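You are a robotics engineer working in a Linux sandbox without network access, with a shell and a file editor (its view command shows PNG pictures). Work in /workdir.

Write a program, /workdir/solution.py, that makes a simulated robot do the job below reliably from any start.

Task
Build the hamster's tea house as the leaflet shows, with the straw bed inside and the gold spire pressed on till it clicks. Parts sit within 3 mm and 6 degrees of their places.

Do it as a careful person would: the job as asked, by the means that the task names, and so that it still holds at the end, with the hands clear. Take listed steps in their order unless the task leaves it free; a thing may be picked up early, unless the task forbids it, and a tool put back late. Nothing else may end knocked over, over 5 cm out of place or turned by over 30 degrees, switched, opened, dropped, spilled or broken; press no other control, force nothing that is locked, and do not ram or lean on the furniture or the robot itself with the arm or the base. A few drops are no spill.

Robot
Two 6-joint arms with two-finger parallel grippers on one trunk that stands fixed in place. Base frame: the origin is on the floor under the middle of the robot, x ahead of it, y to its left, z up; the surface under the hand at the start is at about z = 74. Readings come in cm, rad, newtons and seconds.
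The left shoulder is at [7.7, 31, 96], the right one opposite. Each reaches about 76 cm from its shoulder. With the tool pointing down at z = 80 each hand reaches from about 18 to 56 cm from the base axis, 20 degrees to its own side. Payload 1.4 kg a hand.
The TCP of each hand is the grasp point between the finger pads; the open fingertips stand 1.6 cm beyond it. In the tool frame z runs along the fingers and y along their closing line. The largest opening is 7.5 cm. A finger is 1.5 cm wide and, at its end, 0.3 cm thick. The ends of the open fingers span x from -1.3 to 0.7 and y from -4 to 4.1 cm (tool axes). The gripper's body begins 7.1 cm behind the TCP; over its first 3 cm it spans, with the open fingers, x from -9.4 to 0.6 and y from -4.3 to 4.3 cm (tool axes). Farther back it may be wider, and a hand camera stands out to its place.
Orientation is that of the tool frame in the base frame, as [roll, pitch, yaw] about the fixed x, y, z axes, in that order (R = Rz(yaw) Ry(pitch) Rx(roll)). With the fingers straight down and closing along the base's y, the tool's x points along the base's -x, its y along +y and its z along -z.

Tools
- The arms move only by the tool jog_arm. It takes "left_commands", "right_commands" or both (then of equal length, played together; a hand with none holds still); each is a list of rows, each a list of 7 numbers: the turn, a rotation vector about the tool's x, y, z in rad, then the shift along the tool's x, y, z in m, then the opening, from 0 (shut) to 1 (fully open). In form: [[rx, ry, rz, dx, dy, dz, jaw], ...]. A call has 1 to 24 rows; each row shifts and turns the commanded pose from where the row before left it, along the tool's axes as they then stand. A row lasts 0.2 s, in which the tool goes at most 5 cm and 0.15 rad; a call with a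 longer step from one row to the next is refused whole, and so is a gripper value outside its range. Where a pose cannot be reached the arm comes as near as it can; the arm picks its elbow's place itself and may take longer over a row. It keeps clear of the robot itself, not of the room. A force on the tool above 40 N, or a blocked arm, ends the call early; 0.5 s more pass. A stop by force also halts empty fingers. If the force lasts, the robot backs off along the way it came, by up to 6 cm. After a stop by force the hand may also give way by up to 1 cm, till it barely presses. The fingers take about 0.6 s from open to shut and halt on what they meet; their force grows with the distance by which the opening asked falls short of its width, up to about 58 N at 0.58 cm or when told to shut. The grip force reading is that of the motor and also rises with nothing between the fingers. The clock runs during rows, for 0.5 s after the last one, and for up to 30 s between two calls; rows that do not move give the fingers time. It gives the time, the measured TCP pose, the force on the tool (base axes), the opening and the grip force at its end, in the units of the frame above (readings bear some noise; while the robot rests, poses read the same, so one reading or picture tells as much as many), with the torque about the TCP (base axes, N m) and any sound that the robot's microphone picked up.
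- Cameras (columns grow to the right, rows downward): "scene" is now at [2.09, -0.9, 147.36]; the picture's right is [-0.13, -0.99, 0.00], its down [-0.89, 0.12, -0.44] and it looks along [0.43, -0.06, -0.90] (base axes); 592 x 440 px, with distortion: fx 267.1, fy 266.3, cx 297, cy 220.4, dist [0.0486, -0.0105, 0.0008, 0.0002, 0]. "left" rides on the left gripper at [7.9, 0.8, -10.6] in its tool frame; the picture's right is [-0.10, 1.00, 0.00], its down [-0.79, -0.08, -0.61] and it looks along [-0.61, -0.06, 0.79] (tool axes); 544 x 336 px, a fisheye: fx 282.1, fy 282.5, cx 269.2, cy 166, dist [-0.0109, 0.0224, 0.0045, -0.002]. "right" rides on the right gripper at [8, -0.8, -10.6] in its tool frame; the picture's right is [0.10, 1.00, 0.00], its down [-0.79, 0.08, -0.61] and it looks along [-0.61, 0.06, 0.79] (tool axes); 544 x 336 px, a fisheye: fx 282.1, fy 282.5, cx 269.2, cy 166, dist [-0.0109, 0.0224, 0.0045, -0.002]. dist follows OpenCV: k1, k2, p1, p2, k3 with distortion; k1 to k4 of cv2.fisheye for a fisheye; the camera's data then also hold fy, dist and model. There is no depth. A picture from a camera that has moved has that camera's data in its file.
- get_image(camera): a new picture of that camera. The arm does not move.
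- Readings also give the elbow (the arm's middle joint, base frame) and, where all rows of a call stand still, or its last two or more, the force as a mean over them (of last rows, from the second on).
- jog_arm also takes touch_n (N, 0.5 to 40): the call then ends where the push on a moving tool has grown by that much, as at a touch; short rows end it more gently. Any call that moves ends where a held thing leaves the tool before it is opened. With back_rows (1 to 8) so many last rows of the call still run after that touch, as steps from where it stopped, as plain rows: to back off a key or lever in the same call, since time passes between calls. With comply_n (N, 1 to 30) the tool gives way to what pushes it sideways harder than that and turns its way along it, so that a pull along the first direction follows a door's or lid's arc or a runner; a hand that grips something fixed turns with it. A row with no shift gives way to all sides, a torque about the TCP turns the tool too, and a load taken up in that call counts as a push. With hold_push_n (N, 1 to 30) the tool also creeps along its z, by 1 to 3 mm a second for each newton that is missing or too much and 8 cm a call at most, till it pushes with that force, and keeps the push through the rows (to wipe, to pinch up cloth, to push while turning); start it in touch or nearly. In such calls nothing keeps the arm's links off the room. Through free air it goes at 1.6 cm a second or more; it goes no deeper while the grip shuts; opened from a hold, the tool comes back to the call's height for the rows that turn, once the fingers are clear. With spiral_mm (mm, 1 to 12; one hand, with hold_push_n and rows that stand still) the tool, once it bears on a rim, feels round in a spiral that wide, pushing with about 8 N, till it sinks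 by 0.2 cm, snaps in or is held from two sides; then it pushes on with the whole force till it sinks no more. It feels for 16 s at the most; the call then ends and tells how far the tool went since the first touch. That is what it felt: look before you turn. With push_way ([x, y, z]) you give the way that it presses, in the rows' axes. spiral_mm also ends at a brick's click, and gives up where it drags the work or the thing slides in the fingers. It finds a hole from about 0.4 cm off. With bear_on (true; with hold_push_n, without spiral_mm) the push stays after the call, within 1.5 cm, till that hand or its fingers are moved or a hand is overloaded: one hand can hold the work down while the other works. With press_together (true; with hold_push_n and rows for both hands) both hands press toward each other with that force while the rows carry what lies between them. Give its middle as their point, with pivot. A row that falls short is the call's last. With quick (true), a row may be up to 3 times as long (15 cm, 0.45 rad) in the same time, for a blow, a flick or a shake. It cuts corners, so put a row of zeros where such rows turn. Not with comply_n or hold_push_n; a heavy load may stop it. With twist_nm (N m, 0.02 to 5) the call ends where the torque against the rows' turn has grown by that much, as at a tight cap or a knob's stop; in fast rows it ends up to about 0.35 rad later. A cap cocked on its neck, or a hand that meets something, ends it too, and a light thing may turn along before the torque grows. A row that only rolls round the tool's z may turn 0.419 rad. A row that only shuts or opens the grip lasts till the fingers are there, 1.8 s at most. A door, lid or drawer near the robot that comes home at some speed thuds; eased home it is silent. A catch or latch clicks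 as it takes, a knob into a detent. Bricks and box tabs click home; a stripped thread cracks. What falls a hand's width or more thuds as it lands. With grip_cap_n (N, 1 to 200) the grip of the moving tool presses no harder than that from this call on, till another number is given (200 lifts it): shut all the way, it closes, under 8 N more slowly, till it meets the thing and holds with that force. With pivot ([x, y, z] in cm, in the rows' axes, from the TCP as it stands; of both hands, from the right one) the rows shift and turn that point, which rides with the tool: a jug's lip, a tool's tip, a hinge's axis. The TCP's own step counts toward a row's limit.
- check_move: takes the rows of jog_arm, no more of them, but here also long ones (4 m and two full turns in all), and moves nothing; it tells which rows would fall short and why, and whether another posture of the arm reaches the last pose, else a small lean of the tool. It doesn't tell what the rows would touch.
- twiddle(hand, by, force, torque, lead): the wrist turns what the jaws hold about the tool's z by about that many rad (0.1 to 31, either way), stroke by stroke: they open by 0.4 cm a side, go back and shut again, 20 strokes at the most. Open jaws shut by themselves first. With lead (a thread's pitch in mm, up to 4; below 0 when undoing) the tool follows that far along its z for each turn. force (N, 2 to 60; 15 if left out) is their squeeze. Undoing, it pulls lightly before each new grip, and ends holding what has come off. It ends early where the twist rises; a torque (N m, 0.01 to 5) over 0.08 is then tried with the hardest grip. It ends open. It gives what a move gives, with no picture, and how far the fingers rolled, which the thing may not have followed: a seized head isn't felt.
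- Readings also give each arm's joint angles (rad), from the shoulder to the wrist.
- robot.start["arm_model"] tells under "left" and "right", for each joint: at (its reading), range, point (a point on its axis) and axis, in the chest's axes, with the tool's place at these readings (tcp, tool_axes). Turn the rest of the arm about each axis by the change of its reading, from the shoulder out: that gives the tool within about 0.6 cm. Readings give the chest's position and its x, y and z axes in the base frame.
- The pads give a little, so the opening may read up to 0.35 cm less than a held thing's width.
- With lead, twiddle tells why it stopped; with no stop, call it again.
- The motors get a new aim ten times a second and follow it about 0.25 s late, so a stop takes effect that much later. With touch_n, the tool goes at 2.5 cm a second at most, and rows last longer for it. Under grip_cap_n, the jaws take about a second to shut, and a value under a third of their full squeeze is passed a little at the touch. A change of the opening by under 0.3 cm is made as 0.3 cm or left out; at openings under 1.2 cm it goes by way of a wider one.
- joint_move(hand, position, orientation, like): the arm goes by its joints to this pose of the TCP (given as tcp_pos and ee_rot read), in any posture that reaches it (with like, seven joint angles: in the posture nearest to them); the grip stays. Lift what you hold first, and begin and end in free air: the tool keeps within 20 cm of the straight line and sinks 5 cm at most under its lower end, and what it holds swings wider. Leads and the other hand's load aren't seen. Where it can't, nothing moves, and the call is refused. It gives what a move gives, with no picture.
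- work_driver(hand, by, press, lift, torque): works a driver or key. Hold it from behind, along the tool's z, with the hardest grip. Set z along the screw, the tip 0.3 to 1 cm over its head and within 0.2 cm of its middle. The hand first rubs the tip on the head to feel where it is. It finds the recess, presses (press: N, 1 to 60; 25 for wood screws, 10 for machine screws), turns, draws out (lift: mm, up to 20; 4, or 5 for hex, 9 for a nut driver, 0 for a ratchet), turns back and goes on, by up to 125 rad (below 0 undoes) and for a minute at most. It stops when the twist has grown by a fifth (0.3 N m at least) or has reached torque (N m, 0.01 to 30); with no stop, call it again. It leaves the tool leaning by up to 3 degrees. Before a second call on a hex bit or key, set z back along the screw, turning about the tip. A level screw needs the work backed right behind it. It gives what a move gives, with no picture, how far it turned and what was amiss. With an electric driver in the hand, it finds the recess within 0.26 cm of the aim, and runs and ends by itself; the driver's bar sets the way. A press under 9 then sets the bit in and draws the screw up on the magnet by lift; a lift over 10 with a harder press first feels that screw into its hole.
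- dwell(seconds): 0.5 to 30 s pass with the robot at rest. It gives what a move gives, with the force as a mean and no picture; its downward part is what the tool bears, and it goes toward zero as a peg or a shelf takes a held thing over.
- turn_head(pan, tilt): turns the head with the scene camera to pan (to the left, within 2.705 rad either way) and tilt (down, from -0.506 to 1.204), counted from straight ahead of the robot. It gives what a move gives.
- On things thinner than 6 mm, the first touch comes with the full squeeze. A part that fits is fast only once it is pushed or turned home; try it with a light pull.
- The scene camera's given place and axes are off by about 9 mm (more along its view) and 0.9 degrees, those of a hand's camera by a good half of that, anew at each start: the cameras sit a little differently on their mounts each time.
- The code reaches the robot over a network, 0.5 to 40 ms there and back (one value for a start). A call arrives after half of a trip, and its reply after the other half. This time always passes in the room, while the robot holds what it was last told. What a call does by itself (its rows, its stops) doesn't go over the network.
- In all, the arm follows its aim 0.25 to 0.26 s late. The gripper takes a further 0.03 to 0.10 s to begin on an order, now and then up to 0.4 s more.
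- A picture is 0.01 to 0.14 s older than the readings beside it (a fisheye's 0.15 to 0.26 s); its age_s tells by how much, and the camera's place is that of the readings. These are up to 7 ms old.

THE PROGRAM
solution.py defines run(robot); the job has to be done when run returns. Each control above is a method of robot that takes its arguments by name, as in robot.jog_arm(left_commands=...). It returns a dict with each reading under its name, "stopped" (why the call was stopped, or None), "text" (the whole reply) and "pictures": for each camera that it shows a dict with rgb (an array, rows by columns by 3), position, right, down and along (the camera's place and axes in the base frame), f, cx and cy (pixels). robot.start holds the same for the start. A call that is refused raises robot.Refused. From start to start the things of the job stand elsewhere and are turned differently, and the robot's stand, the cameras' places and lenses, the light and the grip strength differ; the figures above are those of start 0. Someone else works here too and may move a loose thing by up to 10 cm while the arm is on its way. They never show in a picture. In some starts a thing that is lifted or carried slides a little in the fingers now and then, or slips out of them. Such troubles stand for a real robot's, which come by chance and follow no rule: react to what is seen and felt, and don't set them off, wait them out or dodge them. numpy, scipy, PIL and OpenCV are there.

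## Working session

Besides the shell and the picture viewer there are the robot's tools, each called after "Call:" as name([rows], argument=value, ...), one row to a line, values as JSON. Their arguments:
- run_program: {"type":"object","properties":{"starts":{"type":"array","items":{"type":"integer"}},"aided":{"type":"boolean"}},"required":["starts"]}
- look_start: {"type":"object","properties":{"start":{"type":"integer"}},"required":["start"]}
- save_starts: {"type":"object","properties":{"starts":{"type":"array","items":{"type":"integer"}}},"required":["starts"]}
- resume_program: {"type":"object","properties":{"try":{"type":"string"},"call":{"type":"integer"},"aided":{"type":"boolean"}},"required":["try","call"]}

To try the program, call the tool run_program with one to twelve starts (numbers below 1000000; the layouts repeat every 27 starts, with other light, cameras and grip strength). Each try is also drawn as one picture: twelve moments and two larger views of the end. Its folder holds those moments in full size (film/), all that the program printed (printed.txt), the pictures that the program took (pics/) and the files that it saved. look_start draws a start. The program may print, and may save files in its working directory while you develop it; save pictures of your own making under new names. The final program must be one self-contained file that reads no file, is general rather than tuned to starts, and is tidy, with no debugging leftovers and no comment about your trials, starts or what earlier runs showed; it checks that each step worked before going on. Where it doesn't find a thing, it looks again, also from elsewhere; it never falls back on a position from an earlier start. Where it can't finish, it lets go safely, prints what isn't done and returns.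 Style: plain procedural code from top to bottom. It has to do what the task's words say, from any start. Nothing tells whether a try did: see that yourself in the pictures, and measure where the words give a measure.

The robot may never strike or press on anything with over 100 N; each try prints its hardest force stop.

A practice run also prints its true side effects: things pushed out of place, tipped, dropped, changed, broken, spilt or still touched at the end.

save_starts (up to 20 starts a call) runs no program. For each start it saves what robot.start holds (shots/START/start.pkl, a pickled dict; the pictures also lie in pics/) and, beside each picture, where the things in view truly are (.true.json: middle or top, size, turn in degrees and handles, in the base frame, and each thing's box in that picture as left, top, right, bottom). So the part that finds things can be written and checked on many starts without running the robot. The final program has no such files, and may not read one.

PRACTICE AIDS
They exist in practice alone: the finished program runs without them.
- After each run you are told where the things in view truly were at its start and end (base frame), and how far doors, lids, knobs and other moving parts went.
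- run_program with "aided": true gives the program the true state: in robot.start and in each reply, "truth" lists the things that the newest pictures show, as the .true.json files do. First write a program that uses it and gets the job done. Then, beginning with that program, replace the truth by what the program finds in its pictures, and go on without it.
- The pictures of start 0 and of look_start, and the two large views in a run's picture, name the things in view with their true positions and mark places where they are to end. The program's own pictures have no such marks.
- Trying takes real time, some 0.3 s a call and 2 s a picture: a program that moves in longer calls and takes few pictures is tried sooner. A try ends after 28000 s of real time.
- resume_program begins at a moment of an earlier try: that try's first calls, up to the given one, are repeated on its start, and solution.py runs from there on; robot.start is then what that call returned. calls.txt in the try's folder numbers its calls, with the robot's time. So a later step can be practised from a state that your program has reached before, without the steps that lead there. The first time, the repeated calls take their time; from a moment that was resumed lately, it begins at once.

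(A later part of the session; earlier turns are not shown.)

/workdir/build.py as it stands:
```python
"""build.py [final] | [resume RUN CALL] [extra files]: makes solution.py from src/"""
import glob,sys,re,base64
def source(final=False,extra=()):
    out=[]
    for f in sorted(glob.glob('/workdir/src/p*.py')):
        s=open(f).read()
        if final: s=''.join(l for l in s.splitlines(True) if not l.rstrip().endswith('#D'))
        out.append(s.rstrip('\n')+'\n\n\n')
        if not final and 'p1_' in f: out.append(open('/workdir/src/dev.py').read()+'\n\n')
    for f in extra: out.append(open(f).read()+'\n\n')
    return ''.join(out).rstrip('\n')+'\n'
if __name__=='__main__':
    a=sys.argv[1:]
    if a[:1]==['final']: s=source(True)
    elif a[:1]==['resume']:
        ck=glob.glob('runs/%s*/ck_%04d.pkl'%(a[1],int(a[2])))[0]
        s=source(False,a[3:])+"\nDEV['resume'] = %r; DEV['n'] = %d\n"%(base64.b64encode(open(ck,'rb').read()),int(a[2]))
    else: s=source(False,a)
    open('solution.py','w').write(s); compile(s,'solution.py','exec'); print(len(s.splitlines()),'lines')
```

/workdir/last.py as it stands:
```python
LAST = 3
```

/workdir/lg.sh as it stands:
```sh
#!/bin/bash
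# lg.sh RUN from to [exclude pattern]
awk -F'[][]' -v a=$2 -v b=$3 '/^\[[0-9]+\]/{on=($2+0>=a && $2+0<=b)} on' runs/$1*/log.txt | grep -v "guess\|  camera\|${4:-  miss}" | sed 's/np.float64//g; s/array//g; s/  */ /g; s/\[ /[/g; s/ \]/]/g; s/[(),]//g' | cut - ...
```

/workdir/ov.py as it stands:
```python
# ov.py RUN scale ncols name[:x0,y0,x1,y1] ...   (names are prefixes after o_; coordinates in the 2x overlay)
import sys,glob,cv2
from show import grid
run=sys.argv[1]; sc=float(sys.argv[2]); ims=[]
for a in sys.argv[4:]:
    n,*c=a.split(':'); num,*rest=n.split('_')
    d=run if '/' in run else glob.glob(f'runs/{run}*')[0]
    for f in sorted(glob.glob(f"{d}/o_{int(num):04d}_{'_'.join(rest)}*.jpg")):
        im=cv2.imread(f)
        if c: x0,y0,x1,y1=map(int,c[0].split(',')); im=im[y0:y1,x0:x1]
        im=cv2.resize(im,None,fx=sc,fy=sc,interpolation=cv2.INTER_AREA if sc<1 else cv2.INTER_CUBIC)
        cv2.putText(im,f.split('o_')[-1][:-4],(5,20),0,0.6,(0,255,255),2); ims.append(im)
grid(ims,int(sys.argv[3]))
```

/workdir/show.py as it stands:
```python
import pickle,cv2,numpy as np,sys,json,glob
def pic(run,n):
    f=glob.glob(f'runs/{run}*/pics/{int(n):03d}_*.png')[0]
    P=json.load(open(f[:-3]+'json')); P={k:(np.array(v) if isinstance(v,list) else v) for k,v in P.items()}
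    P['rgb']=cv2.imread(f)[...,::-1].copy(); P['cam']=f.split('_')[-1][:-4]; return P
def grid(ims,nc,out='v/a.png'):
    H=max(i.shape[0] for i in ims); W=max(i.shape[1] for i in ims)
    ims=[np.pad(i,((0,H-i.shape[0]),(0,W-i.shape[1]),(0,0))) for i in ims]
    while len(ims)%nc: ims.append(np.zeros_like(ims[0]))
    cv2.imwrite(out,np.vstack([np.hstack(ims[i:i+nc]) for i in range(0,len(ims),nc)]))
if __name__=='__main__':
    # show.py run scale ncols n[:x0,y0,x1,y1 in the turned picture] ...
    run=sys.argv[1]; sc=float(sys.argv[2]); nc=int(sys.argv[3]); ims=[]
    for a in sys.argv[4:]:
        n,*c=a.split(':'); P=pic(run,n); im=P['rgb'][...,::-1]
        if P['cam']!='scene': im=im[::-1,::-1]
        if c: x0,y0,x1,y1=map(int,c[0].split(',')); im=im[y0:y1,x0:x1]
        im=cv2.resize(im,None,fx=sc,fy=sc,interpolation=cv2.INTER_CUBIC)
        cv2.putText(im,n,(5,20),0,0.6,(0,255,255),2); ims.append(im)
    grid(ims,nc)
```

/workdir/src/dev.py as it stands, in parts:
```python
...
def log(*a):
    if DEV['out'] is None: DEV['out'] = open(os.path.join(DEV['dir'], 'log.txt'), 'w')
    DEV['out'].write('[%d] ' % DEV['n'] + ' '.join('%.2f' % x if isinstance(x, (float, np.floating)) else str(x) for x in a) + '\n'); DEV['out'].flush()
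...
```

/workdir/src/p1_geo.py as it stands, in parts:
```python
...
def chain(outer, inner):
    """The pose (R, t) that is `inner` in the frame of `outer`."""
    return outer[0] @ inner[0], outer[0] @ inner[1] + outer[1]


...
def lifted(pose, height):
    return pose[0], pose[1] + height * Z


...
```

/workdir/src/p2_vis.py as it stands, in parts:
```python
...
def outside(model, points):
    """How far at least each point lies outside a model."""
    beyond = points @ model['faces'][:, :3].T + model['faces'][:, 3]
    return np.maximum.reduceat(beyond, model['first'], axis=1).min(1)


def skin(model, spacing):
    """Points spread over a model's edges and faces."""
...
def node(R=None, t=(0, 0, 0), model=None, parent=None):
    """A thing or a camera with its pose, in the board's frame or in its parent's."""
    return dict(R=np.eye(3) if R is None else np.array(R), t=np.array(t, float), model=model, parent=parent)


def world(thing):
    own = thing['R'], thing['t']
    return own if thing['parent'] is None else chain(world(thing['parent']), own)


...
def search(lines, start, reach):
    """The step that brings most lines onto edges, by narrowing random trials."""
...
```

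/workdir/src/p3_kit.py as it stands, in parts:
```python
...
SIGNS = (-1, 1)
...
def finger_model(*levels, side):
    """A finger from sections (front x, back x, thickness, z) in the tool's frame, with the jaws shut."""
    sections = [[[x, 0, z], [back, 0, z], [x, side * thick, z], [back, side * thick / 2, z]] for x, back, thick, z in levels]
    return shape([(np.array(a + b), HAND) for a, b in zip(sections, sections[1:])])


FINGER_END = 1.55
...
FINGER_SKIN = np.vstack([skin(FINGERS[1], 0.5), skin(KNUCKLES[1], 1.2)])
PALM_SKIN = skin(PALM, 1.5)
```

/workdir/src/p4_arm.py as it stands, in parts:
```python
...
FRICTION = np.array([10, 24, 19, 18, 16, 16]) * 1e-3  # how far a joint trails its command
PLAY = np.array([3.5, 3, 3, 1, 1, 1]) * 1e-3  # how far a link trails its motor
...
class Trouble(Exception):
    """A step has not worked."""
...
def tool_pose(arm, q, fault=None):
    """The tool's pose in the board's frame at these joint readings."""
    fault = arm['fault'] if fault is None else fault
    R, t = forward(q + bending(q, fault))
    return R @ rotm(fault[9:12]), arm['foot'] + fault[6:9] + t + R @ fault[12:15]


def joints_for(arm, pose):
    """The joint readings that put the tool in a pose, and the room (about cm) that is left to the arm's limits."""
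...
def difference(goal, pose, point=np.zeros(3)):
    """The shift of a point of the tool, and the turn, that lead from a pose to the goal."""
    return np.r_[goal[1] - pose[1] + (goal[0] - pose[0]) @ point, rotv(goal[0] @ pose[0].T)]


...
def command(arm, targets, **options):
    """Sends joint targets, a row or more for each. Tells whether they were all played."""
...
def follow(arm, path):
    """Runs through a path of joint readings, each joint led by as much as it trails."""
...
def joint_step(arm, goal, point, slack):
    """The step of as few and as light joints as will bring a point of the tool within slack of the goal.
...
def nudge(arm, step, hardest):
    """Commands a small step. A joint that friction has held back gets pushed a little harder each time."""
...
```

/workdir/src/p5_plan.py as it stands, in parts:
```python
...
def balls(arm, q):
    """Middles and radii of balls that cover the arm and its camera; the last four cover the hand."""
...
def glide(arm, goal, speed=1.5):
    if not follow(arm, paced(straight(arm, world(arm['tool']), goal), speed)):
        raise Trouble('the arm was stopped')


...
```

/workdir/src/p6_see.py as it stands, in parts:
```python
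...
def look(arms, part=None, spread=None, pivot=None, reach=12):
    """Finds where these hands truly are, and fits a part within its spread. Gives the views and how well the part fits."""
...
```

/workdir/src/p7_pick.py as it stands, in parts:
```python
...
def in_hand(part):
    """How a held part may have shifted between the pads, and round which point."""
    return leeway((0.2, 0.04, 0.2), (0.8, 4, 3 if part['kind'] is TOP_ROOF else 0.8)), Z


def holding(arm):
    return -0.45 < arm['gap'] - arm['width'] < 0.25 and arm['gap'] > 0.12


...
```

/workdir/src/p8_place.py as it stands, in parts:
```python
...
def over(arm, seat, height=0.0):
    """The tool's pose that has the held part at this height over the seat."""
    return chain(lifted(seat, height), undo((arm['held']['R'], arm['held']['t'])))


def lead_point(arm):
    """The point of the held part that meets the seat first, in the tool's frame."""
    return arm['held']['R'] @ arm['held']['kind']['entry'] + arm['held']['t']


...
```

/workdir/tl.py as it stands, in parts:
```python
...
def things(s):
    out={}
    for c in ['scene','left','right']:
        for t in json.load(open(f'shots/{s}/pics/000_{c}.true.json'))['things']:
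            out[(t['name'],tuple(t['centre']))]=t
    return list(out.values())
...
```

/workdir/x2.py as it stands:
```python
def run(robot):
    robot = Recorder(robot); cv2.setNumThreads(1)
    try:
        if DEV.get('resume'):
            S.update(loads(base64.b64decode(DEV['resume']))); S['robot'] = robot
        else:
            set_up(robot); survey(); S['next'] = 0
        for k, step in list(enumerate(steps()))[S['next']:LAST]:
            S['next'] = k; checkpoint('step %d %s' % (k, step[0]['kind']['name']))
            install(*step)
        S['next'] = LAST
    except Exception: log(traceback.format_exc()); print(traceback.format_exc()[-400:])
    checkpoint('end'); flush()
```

View /workdir/v/a.png

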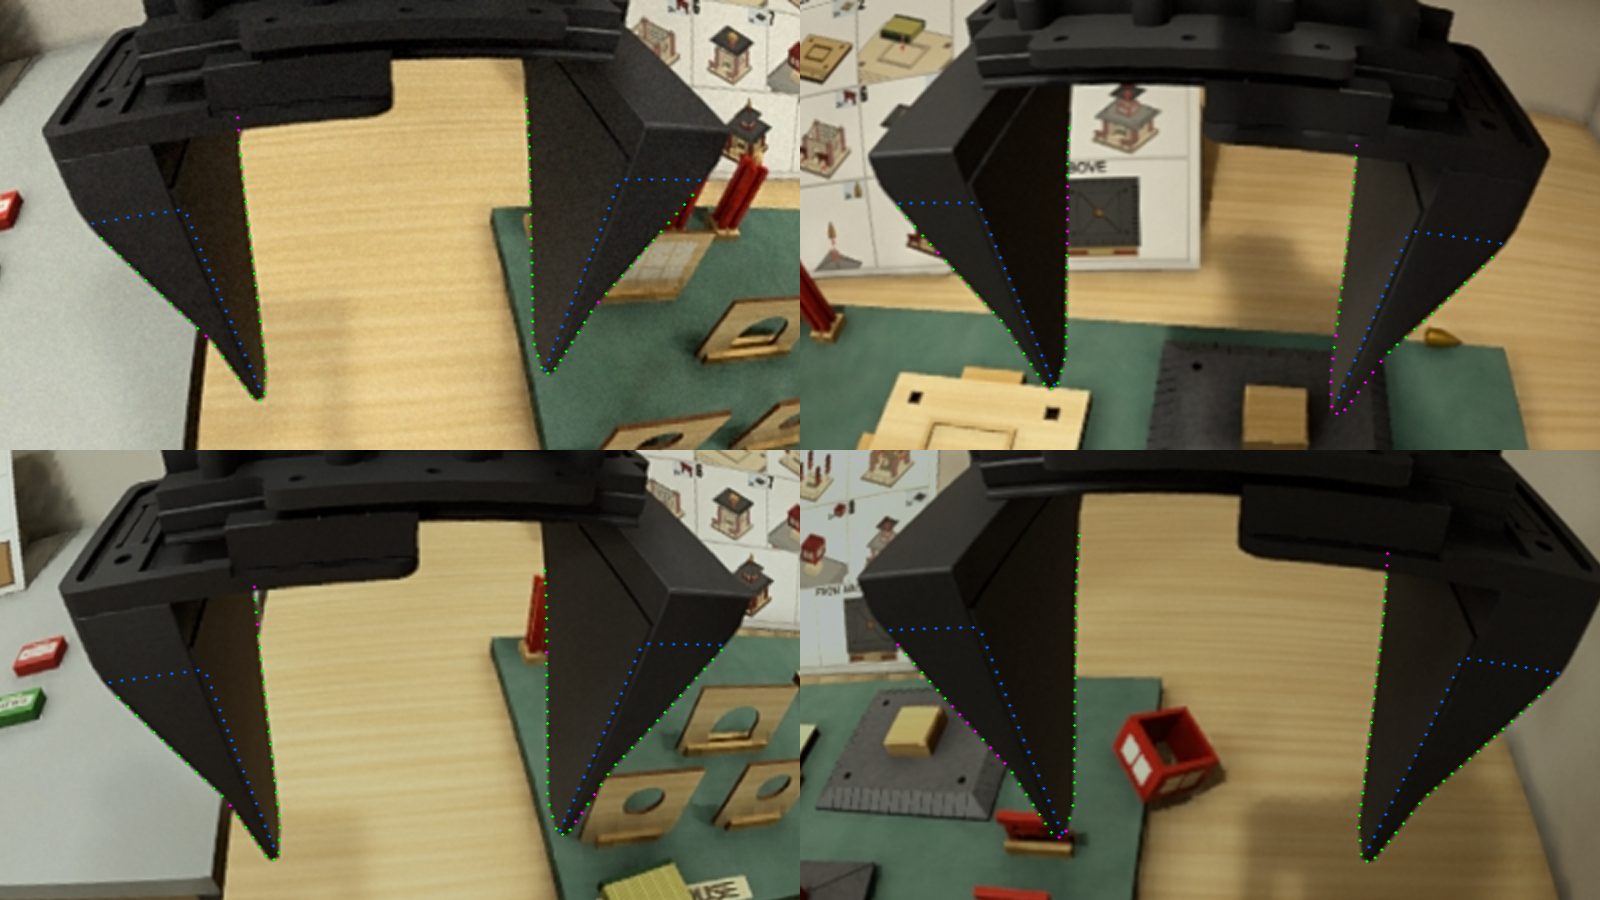

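```bash
cd /workdir && cat > ed.py <<'E'
def edit(name):
    import glob
    return E(glob.glob('/workdir/src/%s*.py'%name)[0])
class E:
    def __init__(s,p): s.p=p; s.s=open(p).read()
    def sub(s,a,b):
        assert s.s.count(a)==1,(s.s.count(a),a); s.s=s.s.replace(a,b); return s.save()
    def span(s,a,b,new):
        i=s.s.index(a); j=s.s.index(b,i+1) if b else len(s.s); s.s=s.s[:i]+new+s.s[j:]; return s.save()
    def func(s,name,new):
        import re
        m=re.search(r'^def %s\(.*?(?=^\S|\Z)'%name,s.s,re.S|re.M) if False else None
        i=s.s.index('def %s('%name); lines=s.s[i:].split('\n'); k=1
        while k<len(lines) and (lines[k]=='' or lines[k][0]==' '): k+=1
        s.s=s.s[:i]+(new.strip('\n')+'\n\n\n' if new else '')+'\n'.join(lines[k:]); return s.save()
    def save(s): open(s.p,'w').write(s.s); return s
E
python3 - <<'E'
from ed import edit
k=edit('p3')
k.span("FINGERS = [","PALM = ",'''FINGERS = [finger_model((0.58, -0.68, 0.27, FINGER_END), (0.74, -2.8, 0.63, -1.41), (1.05, -5.1, 1.82, -5.1), side=s)
           for s in SIGNS]
KNUCKLES = [finger_model((1, -7, 1.9, -5.1), (1, -9.2, 2.3, -5.8), (1, -9.2, 2.3, -6.7), side=s) for s in SIGNS]
WEB = finger_model((-1, -2.1, 0.8, -0.1), (-2, -3.7, 1.4, -1.8), (-3, -5.4, 2, -3), (-4, -9.3, 2.6, -4.5), (-4, -9.3, 2.6, -5.5), side=1)
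''')
k.sub("skin(KNUCKLES[1], 1.2)])","skin(KNUCKLES[1], 1.2), skin(WEB, 0.9)])")
k=edit('p5')
k.func('hand_points','''
def hand_points(arm, q, opening):
    """Balls on the hand (of no size) and round the arm: middles, radii and the berth that each should be given."""
    finger = FINGER_SKIN + opening / 2 * Y
    points = np.vstack([finger, finger * [1, -1, 1], PALM_SKIN])
    R, t = tool_pose(arm, q)
    middles, radii = (values[4:-4] for values in balls(arm, q))
    return (np.vstack([points @ R.T + t, middles]), np.r_[np.zeros(len(points)), radii],
            np.r_[np.clip(0.22 - 0.07 * points[:, 2], 0, 0.7), np.full(len(radii), 0.7)])
''')
k.func('clearance','''
def clearance(points, radii, things):
    """How far each ball stays from the things, up to 3 cm."""
    gaps = np.full(len(points), 3.0)
    for thing in things:
        R, t = world(thing)
        model, local = thing['model'], (points - t) @ R
        near = np.maximum(model['lo'].min(0) - local, local - model['hi'].max(0)).max(1) < radii + gaps
        if near.any():
            gaps[near] = np.minimum(gaps[near], outside(model, local[near]) - radii[near])
    return gaps
''')
k.func('room_at','''
def room_at(arm, q, opening, things):
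    """The clearance of the hand, and of what it holds, from these things."""
    points, radii, berth = hand_points(arm, q, opening)
    radii = radii + berth
    if arm['held'] is not None:
        R, t = chain(tool_pose(arm, q), (arm['held']['R'], arm['held']['t']))
        load = arm['held']['kind']['skin'] @ R.T + t
        points, radii = np.vstack([points, load]), np.r_[radii, np.zeros(len(load))]
    return clearance(points, radii, things).min()
''')
k.func('grip_room','''
def grip_room(arm, pose, part, width, opening, things):
    """The room, in berths, for the hand to come straight down on a part and shut; none if it would knock the part."""
    room = 3.0
    for height, gap in [(0, width + 0.4)] + [(height, opening) for height in (0, 1.5, 3, 5)]:
        points, radii, berth = hand_points(arm, joints_for(arm, lifted(pose, height))[0], gap)
        room = min(room, (clearance(points, radii, things) / berth).min())
        if room < 1 or clearance(points, radii, [part]).min() < 0.1:
            return 0.0
    return room
''')
k.span("            there = grip_room","                    worst = total",'''            there = grip_room(arm, chain(seat, hold), node(*seat, sort['model']), width, width + 1.2, around)
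            for slack in (2.2, 1.2) if there else ():
                opening = min(width + slack, 7.5)
                here = grip_room(arm, chain(world(part), hold), part, width, opening, around)
                total = cost + 1.5 * (1 - bite / sort['bites'][0]) + 0.7 * (2.2 - slack) + max(2.5 - min(here, there), 0)
                if here and total < worst:
''')
k=edit('p4')
k.sub("lag=np.array([FRICTION, FRICTION]),","lag=np.array([FRICTION, FRICTION]), stick=1.3 * np.array([FRICTION, FRICTION]),\n               ")
k.func('trim','''
def tap(arm, step):
    """Moves joints by a small step with a short pulse, which ends before a joint that breaks free can run on."""
    before, way = arm['motor'], np.sign(step)
    step = np.abs(arm['q'] + step + way * PLAY - before) * np.abs(way)
    step *= min(1, 0.014 / step.max())
    sides = (way > 0).astype(int), np.arange(6)
    arm['push'] = np.zeros(6)
    if not command(arm, [before + way * (arm['stick'][sides] + step / 0.5), before]):
        raise Trouble('the arm was stopped')
    short = np.clip(step - way * (arm['motor'] - before), -0.006, 0.006) * np.abs(way)
    arm['stick'][sides] = np.clip(arm['stick'][sides] + 0.8 * short, 0.5 * FRICTION, 3 * FRICTION)


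def trim(arm, goal, point, slack, tries=12):
    """Brings a point of the tool to rest within slack of the goal, in free air."""
    for _ in range(tries):
        step = joint_step(arm, goal, point, slack)
        if not step.any():
            return True
        if np.abs(step).max() < 0.03:
            tap(arm, step)
        elif not follow(arm, [arm['q'] + step * share for share in (0.4, 0.8, 1)]):
            raise Trouble('the arm was stopped')
    return False
''')
k.sub("    if not command(arm, targets + targets[-1:] * 2):","    if not command(arm, targets + targets[-1:] * 2 + [path[-1]]):")
k=edit('p7')
k.sub("""    if not holding(arm) or look([arm], part, *in_hand(part))[1] < 0.3:""","""    if not holding(arm):""")
k=edit('p8')
k.func('line_up','''
def line_up(arm, arms, seat):
    """Brings the held part just over its seat, as the cameras see it, on the arc by which the shoulder will lower it."""
    part = arm['held']
    sort = part['kind']
    slack = np.array([0.06, 0.2, 1.0, np.clip(4 / sort['span'], 0.6, 2)])
    for turn in range(6):
        q, point = joints_for(arm, over(arm, seat, sort['depth'] - 0.05))[0], lead_point(arm)
        rate = difference(tool_pose(arm, q + 1e-3 * SHOULDER), tool_pose(arm, q), point)[2] * 1e3
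        goal = tool_pose(arm, q + 0.5 / rate * SHOULDER)
        log('line up', turn, difference(goal, world(arm['tool']), point) * [1, 1, 1, 57, 57, 57])  #D
        if turn == 0:
            glide(arm, lifted(goal, 0.3), 0.8)
        elif not joint_step(arm, goal, point, 1.5 * slack).any():
            return
        trim(arm, goal, point, slack * [1, 1, 1.3, 1] if turn else slack * [1.6, 1, 0.7, 1])
        look(arms, part, in_hand(part)[0] * 0.4, Z, 6)
''')
k.sub("def over(","SHOULDER = np.eye(6)[1]\n\n\ndef over(")
k.sub("""        goal = over(arm, seat, max(height - (0.35 if height > sort['depth'] - 0.6 else 0.7), -0.15))
        nudge(arm, joint_step(arm, goal, point, (0.15, 0.1, 1.5, 1.5)), 2.0)
""","""        entering = height > sort['depth'] - 0.3
        goal = over(arm, seat, max(height - (0.35 if height > sort['depth'] - 0.8 or height < 1 else 0.8), -0.15))
        step = joint_step(arm, goal, point, (0.4, 0.1, 3, 3) if entering else (0.15, 0.1, 1.5, 1.5))
        nudge(arm, step * SHOULDER if entering else step, 2.0)
""").sub("height < 0.03","height < 0.06")
k=edit('p4')
k.sub("for joints in ([3, 4], ","for joints in ([1], [3, 4], ")
E
echo "LAST = 14" > last.py; python3 build.py x2.py last.py
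```

```text
1631 lines
```

Call:
run_program(starts=[0,1,5], aided=true)

```text
start 0: the program ran to its end; ended at 54 s after 28 calls; force stops 0; side effects: none; picture: runs/014_start0/film.png
truly, at the start (base frame, cm): straw bed block middle [24.9, 9.9, 76.3], turned -11.0 degrees; grooved corner post middle [49.1, 14.0, 80.3], turned -90.0 degrees; grooved corner post middle [49.1, 19.8, 80.3], turned -90.0 degrees; grooved corner post middle [49.1, 25.6, 80.3], turned -90.0 degrees; grooved corner post middle [49.1, 31.4, 80.3], turned -90.0 degrees; paper-paned wall middle [42.5, 26.0, 79.2], turned -90.0 degrees; round-window wall middle [29.1, 18.5, 79.2], turned -90.0 degrees; round-window wall middle [29.1, 29.5, 79.2], turned -90.0 degrees; doorway wall middle [36.5, 17.5, 79.2], turned -90.0 degrees; wide lower roof middle [43.5, -24.0, 77.1], turned -90.0 degrees; red upper storey middle [24.6, -42.0, 77.5], turned 163.0 degrees; pointed top roof middle [26.8, -19.9, 78.2], turned 111.0 degrees; veranda railing middle [34.8, -36.5, 77.5], turned -90.0 degrees; veranda railing middle [29.3, -36.5, 77.5], turned -90.0 degrees; gold roof spire middle [51.9, -37.3, 76.4], turned -98.0 degrees; tea house floor middle [37.3, -4.0, 76.4], turned -90.0 degrees
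truly, at the end (base frame, cm): straw bed block middle [24.9, 9.9, 76.3], turned -11.0 degrees; grooved corner post middle [49.1, 14.0, 80.3], turned -90.0 degrees; grooved corner post middle [49.1, 19.8, 80.3], turned -90.0 degrees; grooved corner post middle [49.1, 25.6, 80.3], turned -90.0 degrees; grooved corner post middle [49.1, 31.4, 80.3], turned -90.0 degrees; paper-paned wall middle [42.5, 26.0, 79.2], turned -90.0 degrees; round-window wall middle [29.1, 18.5, 79.2], turned -90.0 degrees; round-window wall middle [29.1, 29.5, 79.2], turned -90.0 degrees; doorway wall middle [36.5, 17.5, 79.2], turned -90.0 degrees; wide lower roof middle [43.5, -24.0, 77.1], turned -90.0 degrees; red upper storey middle [24.6, -42.0, 77.5], turned 163.0 degrees; pointed top roof middle [26.8, -19.9, 78.2], turned 111.0 degrees; veranda railing middle [34.8, -36.5, 77.5], turned -90.0 degrees; veranda railing middle [29.3, -36.5, 77.5], turned -90.0 degrees; gold roof spire middle [51.9, -37.3, 76.4], turned -98.0 degrees; tea house floor middle [37.3, -4.0, 76.4], turned -90.0 degrees
art['kind'], seat)))
           ~~~~^^^^^^^^^^^^^^^^^^^^^^^^^^^^^^^^^^^^
  File "solution.py", line 1420, in pick
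    grasp(part, plan)
    ~~~~~^^^^^^^^^^^^
  File "solution.py", line 1402, in grasp
    glide(arm, lifted(goal, 0.5), 1.0)
    ~~~~~^^^^^^^^^^^^^^^^^^^^^^^^^^^^^
  File "solution.py", line 943, in glide
    raise Trouble('the arm was stopped')
<run_path>.Trouble: the arm was stopped

start 1: the program ran to its end; ended at 802 s after 586 calls; force stops 0; side effects: none; picture: runs/014_start1/film.png
truly, at the start (base frame, cm): straw bed block middle [28.7, 34.6, 76.3], turned 100.0 degrees; grooved corner post middle [54.1, 19.0, 80.3], turned -90.0 degrees; grooved corner post middle [54.1, 24.8, 80.3], turned -90.0 degrees; grooved corner post middle [54.1, 30.6, 80.3], turned -90.0 degrees; grooved corner post middle [54.1, 36.4, 80.3], turned -90.0 degrees; paper-paned wall middle [47.5, 31.0, 79.2], turned -90.0 degrees; round-window wall middle [34.1, 23.5, 79.2], turned -90.0 degrees; round-window wall middle [34.1, 34.5, 79.2], turned -90.0 degrees; doorway wall middle [41.5, 22.5, 79.2], turned -90.0 degrees; wide lower roof middle [48.5, -19.0, 77.1], turned -90.0 degrees; red upper storey middle [47.3, -39.2, 77.1], turned 33.0 degrees; pointed top roof middle [32.3, -15.8, 78.2], turned -175.0 degrees; veranda railing middle [39.8, -31.5, 77.5], turned -90.0 degrees; veranda railing middle [34.3, -31.5, 77.5], turned -90.0 degrees; gold roof spire middle [29.8, -29.6, 76.4], turned 2.0 degrees
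truly, at the end (base frame, cm): straw bed block middle [43.7, 1.0, 77.5], turned 90.0 degrees; grooved corner post middle [53.5, -4.0, 77.2], turned -85.0 degrees; grooved corner post middle [39.6, -4.4, 80.5], turned -89.0 degrees; grooved corner post middle [48.0, 6.4, 80.5], turned -89.0 degrees; grooved corner post middle [39.5, 6.4, 80.5], turned -90.0 degrees; paper-paned wall middle [48.0, 0.9, 80.4], turned 89.0 degrees; round-window wall middle [43.9, -4.5, 80.4], turned -1.0 degrees; round-window wall middle [43.8, 6.4, 80.4], turned 179.0 degrees; doorway wall middle [39.6, 1.0, 80.4], turned -90.0 degrees; wide lower roof middle [45.0, -18.0, 77.1], turned -91.0 degrees; red upper storey middle [47.3, -39.3, 77.1], turned 32.0 degrees; pointed top roof middle [32.3, -15.8, 78.2], turned -175.0 degrees; veranda railing middle [35.5, 6.0, 77.7], turned 90.0 degrees; veranda railing middle [35.6, -4.0, 77.7], turned 90.0 degrees; gold roof spire middle [29.8, -29.9, 76.4], turned -87.0 degrees; tea house floor middle [42.3, 1.0, 76.4], turned -90.0 degrees
^^^^^^
  File "solution.py", line 1605, in install
    place(*pick(part, seats_at(part['kind'], seat)))
           ~~~~^^^^^^^^^^^^^^^^^^^^^^^^^^^^^^^^^^^^
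  File "solution.py", line 1418, in pick
    plan = approach(part, seats)
  File "solution.py", line 1375, in approach
    raise Trouble('the %s is not where it was' % part['kind']['name'])
<run_path>.Trouble: the wide roof is not where it was

start 5: the program ran to its end; ended at 809 s after 580 calls; force stops 0; side effects: none; picture: runs/014_start5/film.png
truly, at the start (base frame, cm): straw bed block middle [27.4, 20.8, 76.3], turned -70.0 degrees; grooved corner post middle [54.1, 24.0, 80.3], turned -90.0 degrees; grooved corner post middle [54.1, 29.8, 80.3], turned -90.0 degrees; grooved corner post middle [54.1, 35.6, 80.3], turned -90.0 degrees; grooved corner post middle [54.1, 41.4, 80.3], turned -90.0 degrees; paper-paned wall middle [47.5, 36.0, 79.2], turned -90.0 degrees; round-window wall middle [34.1, 28.5, 79.2], turned -90.0 degrees; round-window wall middle [34.1, 39.5, 79.2], turned -90.0 degrees; doorway wall middle [41.5, 27.5, 79.2], turned -90.0 degrees; wide lower roof middle [48.5, -14.0, 77.1], turned -90.0 degrees; red upper storey middle [46.2, -31.8, 77.5], turned 0.0 degrees; pointed top roof middle [27.9, -11.7, 78.2], turned -103.0 degrees; veranda railing middle [39.8, -26.5, 77.5], turned -90.0 degrees; veranda railing middle [34.3, -26.5, 77.5], turned -90.0 degrees; gold roof spire middle [32.7, -36.0, 74.7], turned -80.0 degrees; tea house floor middle [42.3, 6.0, 76.4], turned -90.0 degrees
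truly, at the end (base frame, cm): straw bed block middle [43.7, 6.6, 77.7], turned -89.0 degrees; grooved corner post middle [53.4, 0.6, 77.2], turned -92.0 degrees; grooved corner post middle [39.6, 0.6, 80.5], turned -90.0 degrees; grooved corner post middle [48.0, 11.4, 80.5], turned -90.0 degrees; grooved corner post middle [39.6, 11.4, 80.5], turned -88.0 degrees; paper-paned wall middle [47.9, 5.9, 80.4], turned 89.0 degrees; round-window wall middle [44.0, 0.6, 80.4], turned 0.0 degrees; round-window wall middle [43.9, 11.4, 80.4], turned -180.0 degrees; doorway wall middle [39.6, 6.0, 80.4], turned -90.0 degrees; wide lower roof middle [48.5, -14.0, 77.1], turned -90.0 degrees; red upper storey middle [46.2, -31.8, 77.5], turned 0.0 degrees; pointed top roof middle [27.9, -11.7, 78.2], turned -103.0 degrees; veranda railing middle [35.6, 11.0, 77.7], turned -90.0 degrees; veranda railing middle [35.6, 1.0, 77.7], turned -90.0 degrees; gold roof spire middle [32.7, -36.0, 74.7], turned -80.0 degrees; tea house floor middle [42.3, 6.0, 76.4], turned -90.0 degrees
^^^^^^
  File "solution.py", line 1605, in install
    place(*pick(part, seats_at(part['kind'], seat)))
           ~~~~^^^^^^^^^^^^^^^^^^^^^^^^^^^^^^^^^^^^
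  File "solution.py", line 1418, in pick
    plan = approach(part, seats)
  File "solution.py", line 1375, in approach
    raise Trouble('the %s is not where it was' % part['kind']['name'])
<run_path>.Trouble: the wide roof is not where it was
```

```bash
cd /workdir && grep STOP runs/014*/log.txt | cut -c1-300; grep -h "=====\|lowered\|placed\|plan " runs/014_start1/log.txt | sed 's/  */ /g' | cut -c1-120; grep -h "=====\|lowered\|placed" runs/014_start5/log.txt | sed 's/  */ /g' | cut -c1-120 | head -8
```

```text
runs/014_start0/log.txt:[27] STOP left None ["left hand out of reach, approached as far as the arm can: row 3 (row 3: the arm would meet the robot's body; short by 1.0 cm and 0.017 rad)"]
[22] ===== step 0 bed robot t 39.00 real 37.73 cpu 6.45
[22] plan left 1.83 open 6.60 lean 7.53 t [-14.4 33.27 2.24] r [-134. 112.4 8.8]
[26] plan left 5.44 open 6.60 lean 29.89 t [-13.95 35.56 2.17] r [121.7 -99.5 31.4]
[76] lowered 0.05 [ 0.12 -0.03 0. 1.07 -0.51 -0.16]
[82] placed [ 0.07 -0.04 0.02 0. -1.45 0.24]
[82] ===== step 1 post robot t 118.30 real 143.58 cpu 21.79
[82] plan left 0.35 open 4.00 lean 30.00 t [11.78 18. 6.44] r [ 0. 150. 0.]
[125] lowered 0.95 [ 0.13 -0.05 -1.01 0.67 -0.12 0.19]
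[131] placed [-0.03 -0.02 0.01 0.3 1.2 0.12]
[131] ===== step 2 post robot t 182.70 real 226.22 cpu 28.03
[131] plan left -0.37 open 4.00 lean 15.00 t [11.79 23.8 6.45] r [ 0. 165. 0.]
[164] lowered 0.05 [ 0. -0.03 0. -0.18 -0.7 -0.21]
[170] placed [ 0.01 -0.02 0.01 0.08 0.13 0.28]
[170] ===== step 3 post robot t 231.50 real 295.13 cpu 35.57
[170] plan left -0.39 open 4.00 lean 15.00 t [11.79 29.6 6.45] r [ 0. 165. 0.]
[210] lowered 0.06 [-0.03 0.01 -0.02 -0.05 -0.36 -0.34]
[216] placed [-0.03 0.02 0.01 0.13 0.05 -0.44]
[216] ===== step 4 post robot t 288.70 real 399.60 cpu 43.73
[216] plan left -0.38 open 4.00 lean 15.00 t [11.79 35.4 6.45] r [ 0. 165. 0.]
[251] lowered -0.09 [-0.02 0.02 -0.03 -0.44 -0.42 -0.03]
[257] placed [-0.03 0.02 -0. 0.16 0.37 0.17]
[257] ===== step 5 wall robot t 342.30 real 488.53 cpu 53.38
[257] plan left 0.72 open 2.56 lean 30.00 t [ 5.2 29.83 6.5 ] r [-110.4 110.4 29.6]
[305] lowered -0.07 [-0.02 0.09 0.02 -0.04 -0.49 0.18]
[311] placed [-0. -0. -0.03 -0.09 -0.17 0.66]
[311] ===== step 6 wall robot t 413.40 real 615.86 cpu 61.84
[311] plan left 0.50 open 2.56 lean 30.00 t [-8.2 22.67 6.5 ] r [110.4 110.4 -29.6]
[359] lowered -0.01 [-0.05 0.08 -0.04 0.07 -0.08 0.3 ]
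[365] placed [ 0.01 0.03 0.03 -0.44 0.11 0.29]
[365] ===== step 7 wall robot t 485.70 real 750.50 cpu 71.00
[365] plan left -0.28 open 2.56 lean 15.00 t [-8.2 33.41 6.54] r [-119.3 119.3 15.7]
[415] lowered 0.05 [ 0.08 -0.03 -0.09 -0.19 -0.93 0.04]
[421] placed [ 0.07 -0.02 0.03 -0.18 0.73 0.58]
[421] ===== step 8 wall robot t 556.90 real 910.20 cpu 82.24
[421] plan left -0.26 open 2.56 lean 15.00 t [-0.8 21.59 6.54] r [119.3 119.3 -15.7]
[483] lowered 0.24 [ 0.03 -0.03 -0.06 -0.76 -1.1 -0.07]
[489] placed [-0. 0.01 0.01 0.03 0.02 0.02]
[489] ===== step 9 railing robot t 640.90 real 1110.23 cpu 92.82
[489] plan right 1.18 open 2.80 lean 15.00 t [ -2.5 -32.36 3.73] r [119.3 119.3 -15.7]
[537] lowered -0.03 [ 0.06 0.04 -0.02 -0.05 -1.03 0.25]
[543] placed [ 0.03 0.04 0.01 -0.39 -0.02 -0.03]
[543] ===== step 10 railing robot t 718.40 real 1220.82 cpu 106.41
[543] plan right 1.74 open 2.80 lean 15.00 t [ -8. -32.25 4.12] r [119.3 119.3 -15.7]
[572] lowered 0.06 [ 0.01 0.06 -0.04 1.48 -0.57 -0.15]
[578] placed [ 0.02 -0.01 -0. -0.03 -0.39 0.04]
[578] ===== step 11 wide roof robot t 782.50 real 1322.47 cpu 122.74
[578] plan right -0.19 open 6.20 lean 15.26 t [ 5.94 -19.92 3.13] r [ 0. 164.7 -0.3]
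[582] plan right -0.21 open 6.20 lean 15.05 t [ 8.63 -20.01 3.15] r [ 0.4 164.9 0.1]
 plan = approach(part, seats)
[586] ===== end robot t 801.50 real 1345.34 cpu 130.34
[22] ===== step 0 bed robot t 42.60 real 40.16 cpu 6.81
[65] lowered -0.09 [ 0.24 -0.16 0.24 -0.5 -0.78 -0.25]
[71] placed [ 0.13 -0.15 0.46 -0.07 0.78 -0.5 ]
[71] ===== step 1 post robot t 111.50 real 124.92 cpu 19.64
[122] lowered 1.02 [ 0.2 -0.12 -1.02 0.49 -0.69 -0.26]
[128] placed [-0.02 -0.05 0.02 -1.05 0.11 1.82]
[128] ===== step 2 post robot t 182.60 real 216.88 cpu 25.60
[164] lowered -0.06 [-0. -0.01 -0.01 0.32 -1.14 -0.32]
```

```bash
cd /workdir && ./lg.sh 014_start1 90 126 "zzz" 130; ./lg.sh 014_start1 578 590; python3 ov.py 014_start1 0.7 2 111 125 582 586
```

```text
[90] miss [0.5 0.6 -2.8 0.3 -0.4 0.2] step [0. 7. 0. 0. 0. 0.] push [0. 0. 0. 0. 0. 0.]
[91] miss [0.5 0.6 -0.3 0.3 -0.4 0.2] step [0. 0. 0. 0. 0. 0.] push [0. 0. 0. 0. 0. 0.]
[91] grasp miss [0.04 0.06 -0.03 0.01 -0.01 0.01]
[92] gap 1.76 force 31.30
[93] left follow 7 dq [0. 8. 7. -9. -0. 0.] t [11.67 17.99 9.43]
[94] right follow 15 dq [-1. -6. 12. -6. 0. -7.] t [-16.77 -46.22 23.15]
[95] left follow 13 dq [3. -12. 25. -15. -8. -12.] t [5.56 -5.21 10.12]
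[95] watch t [0.87 -27.56 16.25] r [-86.7 113. 33.9]
[96] right follow 17 dq [-1. 4. 2. -3. -6. 0.] t [0.88 -27.68 16.04]
[99] look ['left' 0.93 [-0.24 -0.07 -0.37 0.59 0.14 -0.39] 'right' 0.76 [-0.14 0.03 0.04 1.08 0.26 -0.19]]
[99] part post 0.56 [-0.45 -0.01 -0.24 -0.57 -0.42 0.27] t [5.69 -5.28 4.76] r [1.1 -0.2 -0.8]
[99] line up 0 [0.14 -0.26 -2.11 -1.46 -0.18 0.83]
[100] left follow 3 dq [-3. -0. -13. 14. -2. 2.] t [5.38 -5.63 8.32]
[100] miss [2.6 0.4 -3.1 -0.5 -0.8 0.] step [0. 13. 0. -5. 10. 10.] push [0. 0. 0. 0. 0. 0.]
[101] miss [0.3 1.7 -2.1 0.1 -0. -0.1] step [0. 8. 0. 3. 6. 0.] push [0. 0. 0. 0. 0. 0.]
[102] miss [1.1 -0.6 -0.6 -0.5 -0.1 -0.2] step [0. 3. 0. -5. 0. 0.] push [0. 0. 0. 0. 0. 0.]
[103] miss [1.9 -1.8 1.6 -0.5 0.1 -0.2] step [0. -5. 0. -10. -3. -7.] push [0. 0. 0. 0. 0. 0.]
[104] miss [2.4 -0.1 -0.6 -0.1 -0.1 0.] step [0. 3. 0. -7. 6. 0.] push [0. 0. 0. 0. 0. 0.]
[105] miss [0.6 -0.8 -0.3 -0.3 0.5 -0.1] step [0. 0. 0. 0. 0. 0.] push [0. 0. 0. 0. 0. 0.]
[108] look ['left' 0.93 [0.22 0.35 -0.08 0.15 0.1  0.37] 'right' 0.77 [0.03 -0.01 0.06 0.02 -0.04 -0.04]]
[108] part post 0.52 [-0.01 -0. 0.01 -0.02 0.01 0.02] t [5.98 -5.03 2.53] r [0.1 -0.6 0.5]
[108] line up 1 [-0.16 -0.49 0.12 -0.49 0.22 -0.5]
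[108] miss [-2.1 -5.2 0.4 -0.3 0.2 -0.2] step [0. 0. 0. -4. -21. 0.] push [0. 0. 0. 0. 0. 0.]
[108] miss [-3.2 -7.7 0.6 -0.3 0.2 -0.3] step [0. -3. 0. -5. -23. -6.] push [0. 0. 0. 0. 0. 0.]
[109] miss [-0.3 -4. 1. 0.1 -0.1 -0.1] step [0. -4. 0. -5. -10. -5.] push [0. 0. 0. 0. 0. 0.]
[110] miss [-0.4 0.4 1. 0.5 -0.1 0.1] step [0. 0. 0. 0. 0. 0.] push [0. 0. 0. 0. 0. 0.]
[113] look ['left' 0.93 [0.  -0.04 0.11 -0.08 -0.03 -0.01] 'right' 0.77 [0.01 -0.03 -0.  -0.09 0.04 -0.05]]
[113] part post 0.51 [0. 0. -0.01 -0. -0.01 0.01] t [5.74 -5.5 2.46] r [-0.9 -0. -0.2]
[113] line up 2 [0.09 -0. 0.19 0.57 -0.36 0.18]
[113] miss [0.4 0.5 0.6 0.5 -0.1 0.1] step [0. 0. 0. 0. 0. 0.] push [0. 0. 0. 0. 0. 0.]
[113] lower 1.26 [-0.04 0.12 -1.26 0.93 0.04 0.17] F [3.6 -3.1 0.0]
[113] miss [0.1 0.1 -3.5 0.2 -0.1 0.1] step [0. 7. 0. 0. 0. 0.] push [0. 0. 0. 0. 0. 0.]
[114] lower 1.10 [0.09 -0.01 -1.1 0.7 -0.19 0.22] F [1.8 -1.4 1.7]
[114] miss [0.5 -0.2 -3.5 0.2 -0.2 0.1] step [0. 7. 0. 0. 0. 0.] push [0. 20. 0. 0. 0. 0.]
[115] lower 1.02 [0.14 -0.05 -1.02 0.63 -0.27 0.22] F [1.7 -1.3 2.1]
[115] miss [0.6 -0.3 -3.5 0.1 -0.2 0.1] step [0. 7. 0. 0. 0. 0.] push [0. 22. 0. 0. 0. 0.]
[116] lower 1.01 [0.18 -0.09 -1.01 0.56 -0.35 0.22] F [-2.7 2.9 1.8]
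[116] miss [0.7 -0.4 -3.5 0.1 -0.2 0.1] step [0. 7. 0. 0. 0. 0.] push [0. 24. 0. 0. 0. 0.]
[117] lower 0.98 [0.21 -0.11 -0.98 0.52 -0.4 0.2] F [-2.6 1.2 2.8]
[117] miss [0.8 -0.5 -3.5 0.1 -0.2 0.1] step [0. 8. 0. -13. 0. 0.] push [0. 26. 0. 0. 0. 0.]
[118] lower 0.96 [0.22 -0.12 -0.96 0.49 -0.43 0.2] F [-2.0 3.2 3.3]
[118] miss [0.8 -0.5 -3.5 0.1 -0.2 0.1] step [0. 8. 0. -13. 0. 0.] push [0. 28. 0. 0. 0. 0.]
[119] lower 0.96 [0.22 -0.12 -0.96 0.49 -0.43 0.21] F [-4.4 4.9 2.9]
[119] miss [0.8 -0.5 -3.5 0.1 -0.2 0.1] step [0. 8. 0. -13. 0. 0.] push [0. 30. 0. 0. 0. 0.]
[120] lower 0.95 [0.22 -0.13 -0.95 0.48 -0.43 0.21] F [-4.0 4.3 3.4]
[120] miss [0.8 -0.5 -3.5 0.1 -0.2 0.1] step [0. 8. 0. -14. 0. 0.] push [0. 32. 0. 0. 0. 0.]
[121] lower 0.95 [0.22 -0.13 -0.95 0.48 -0.44 0.21] F [-4.8 2.4 3.7]
[121] miss [0.8 -0.5 -3.5 0.1 -0.2 0.1] step [0. 8. 0. -14. 0. 0.] push [0. 34. 0. 0. 0. 0.]
[125] look ['left' 0.91 [0.06 -0.06 0.09 -0.18 -0.14 0.02] 'right' 0.77 [0.03 0.  0.04 -0.02 -0.07 -0.02]]
[125] part post 0.49 [-0. -0. -0. 0.01 -0.19 -0.01] t [5.57 -5.35 2.21] r [-0.7 0.1 -0.2]
[125] lowered 0.95 [0.13 -0.05 -1.01 0.67 -0.12 0.19]
[578] look ['right' 0.6 [0.09 0.04 0.29 0.25 -0.29 -0.04] 'left' 0.74 [-0.  0.01 0.  -0.02 -0.02 0.]]
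[578] part railing 0.92 [-0.02 0.01 0. 0.03 0.39 -0.04] t [-6.72 -4.99 0.2] r [0.6 -0. 180.]
[578] placed [0.02 -0.01 -0. -0.03 -0.39 0.04]
[578] ===== step 11 wide roof robot t 782.50 real 1322.47 cpu 122.74
[578] plan right -0.19 open 6.20 lean 15.26 t [5.94 -19.92 3.13] r [0. 164.7 -0.3]
[579] right follow 21 dq [2. -4. 5. 4. 3. 14.] t [5.7 -19.89 7.16]
[582] look ['right' 0.56 [0.3  -0.12 0.11 0.19 -0.37 -0.27]]
[582] part wide roof 0.84 [0.03 -0.06 0.03 0.18 -0.06 -0.13] t [6.21 -19.99 0.04] r [-0. -0.3 -0.2]
[582] find wide roof 0.42 t [8.86 -20. 0.03] r [0.1 -0.1 -0.3]
[582] plan right -0.21 open 6.20 lean 15.05 t [8.63 -20.01 3.15] r [0.4 164.9 0.1]
[583] right follow 3 dq [1. 1. -2. 3. 3. 1.] t [8.59 -19.92 7.18]
[586] look ['right' 0.55 [-0.02 0.  0.02 0.17 0.14 0.08]]
[586] part wide roof 0.16 [-0.13 0.77 0. 0.31 -0.08 -1.12] t [8.72 -19.23 0.03] r [0.4 -0.1 -1.4]
[586] find wide roof 0.37 t [11.03 -19.25 -0.01] r [0.2 0.6 -1.3]
[586] Traceback most recent call last:
 File "solution.py" line 1625 in run
 install*step
 ~~~~~~~^^^^^^^
 File "solution.py" line 1605 in install
 place*pickpart seats_atpart['kind'] seat
 ~~~~^^^^^^^^^^^^^^^^^^^^^^^^^^^^^^^^^^^^
 File "solution.py" line 1418 in pick
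 plan = approachpart seats
 File "solution.py" line 1375 in approach
 raise Trouble'the %s is not where it was' % part['kind']['name']
<run_path>.Trouble: the wide roof is not where it was

[586] ===== end robot t 801.50 real 1345.34 cpu 130.34
```

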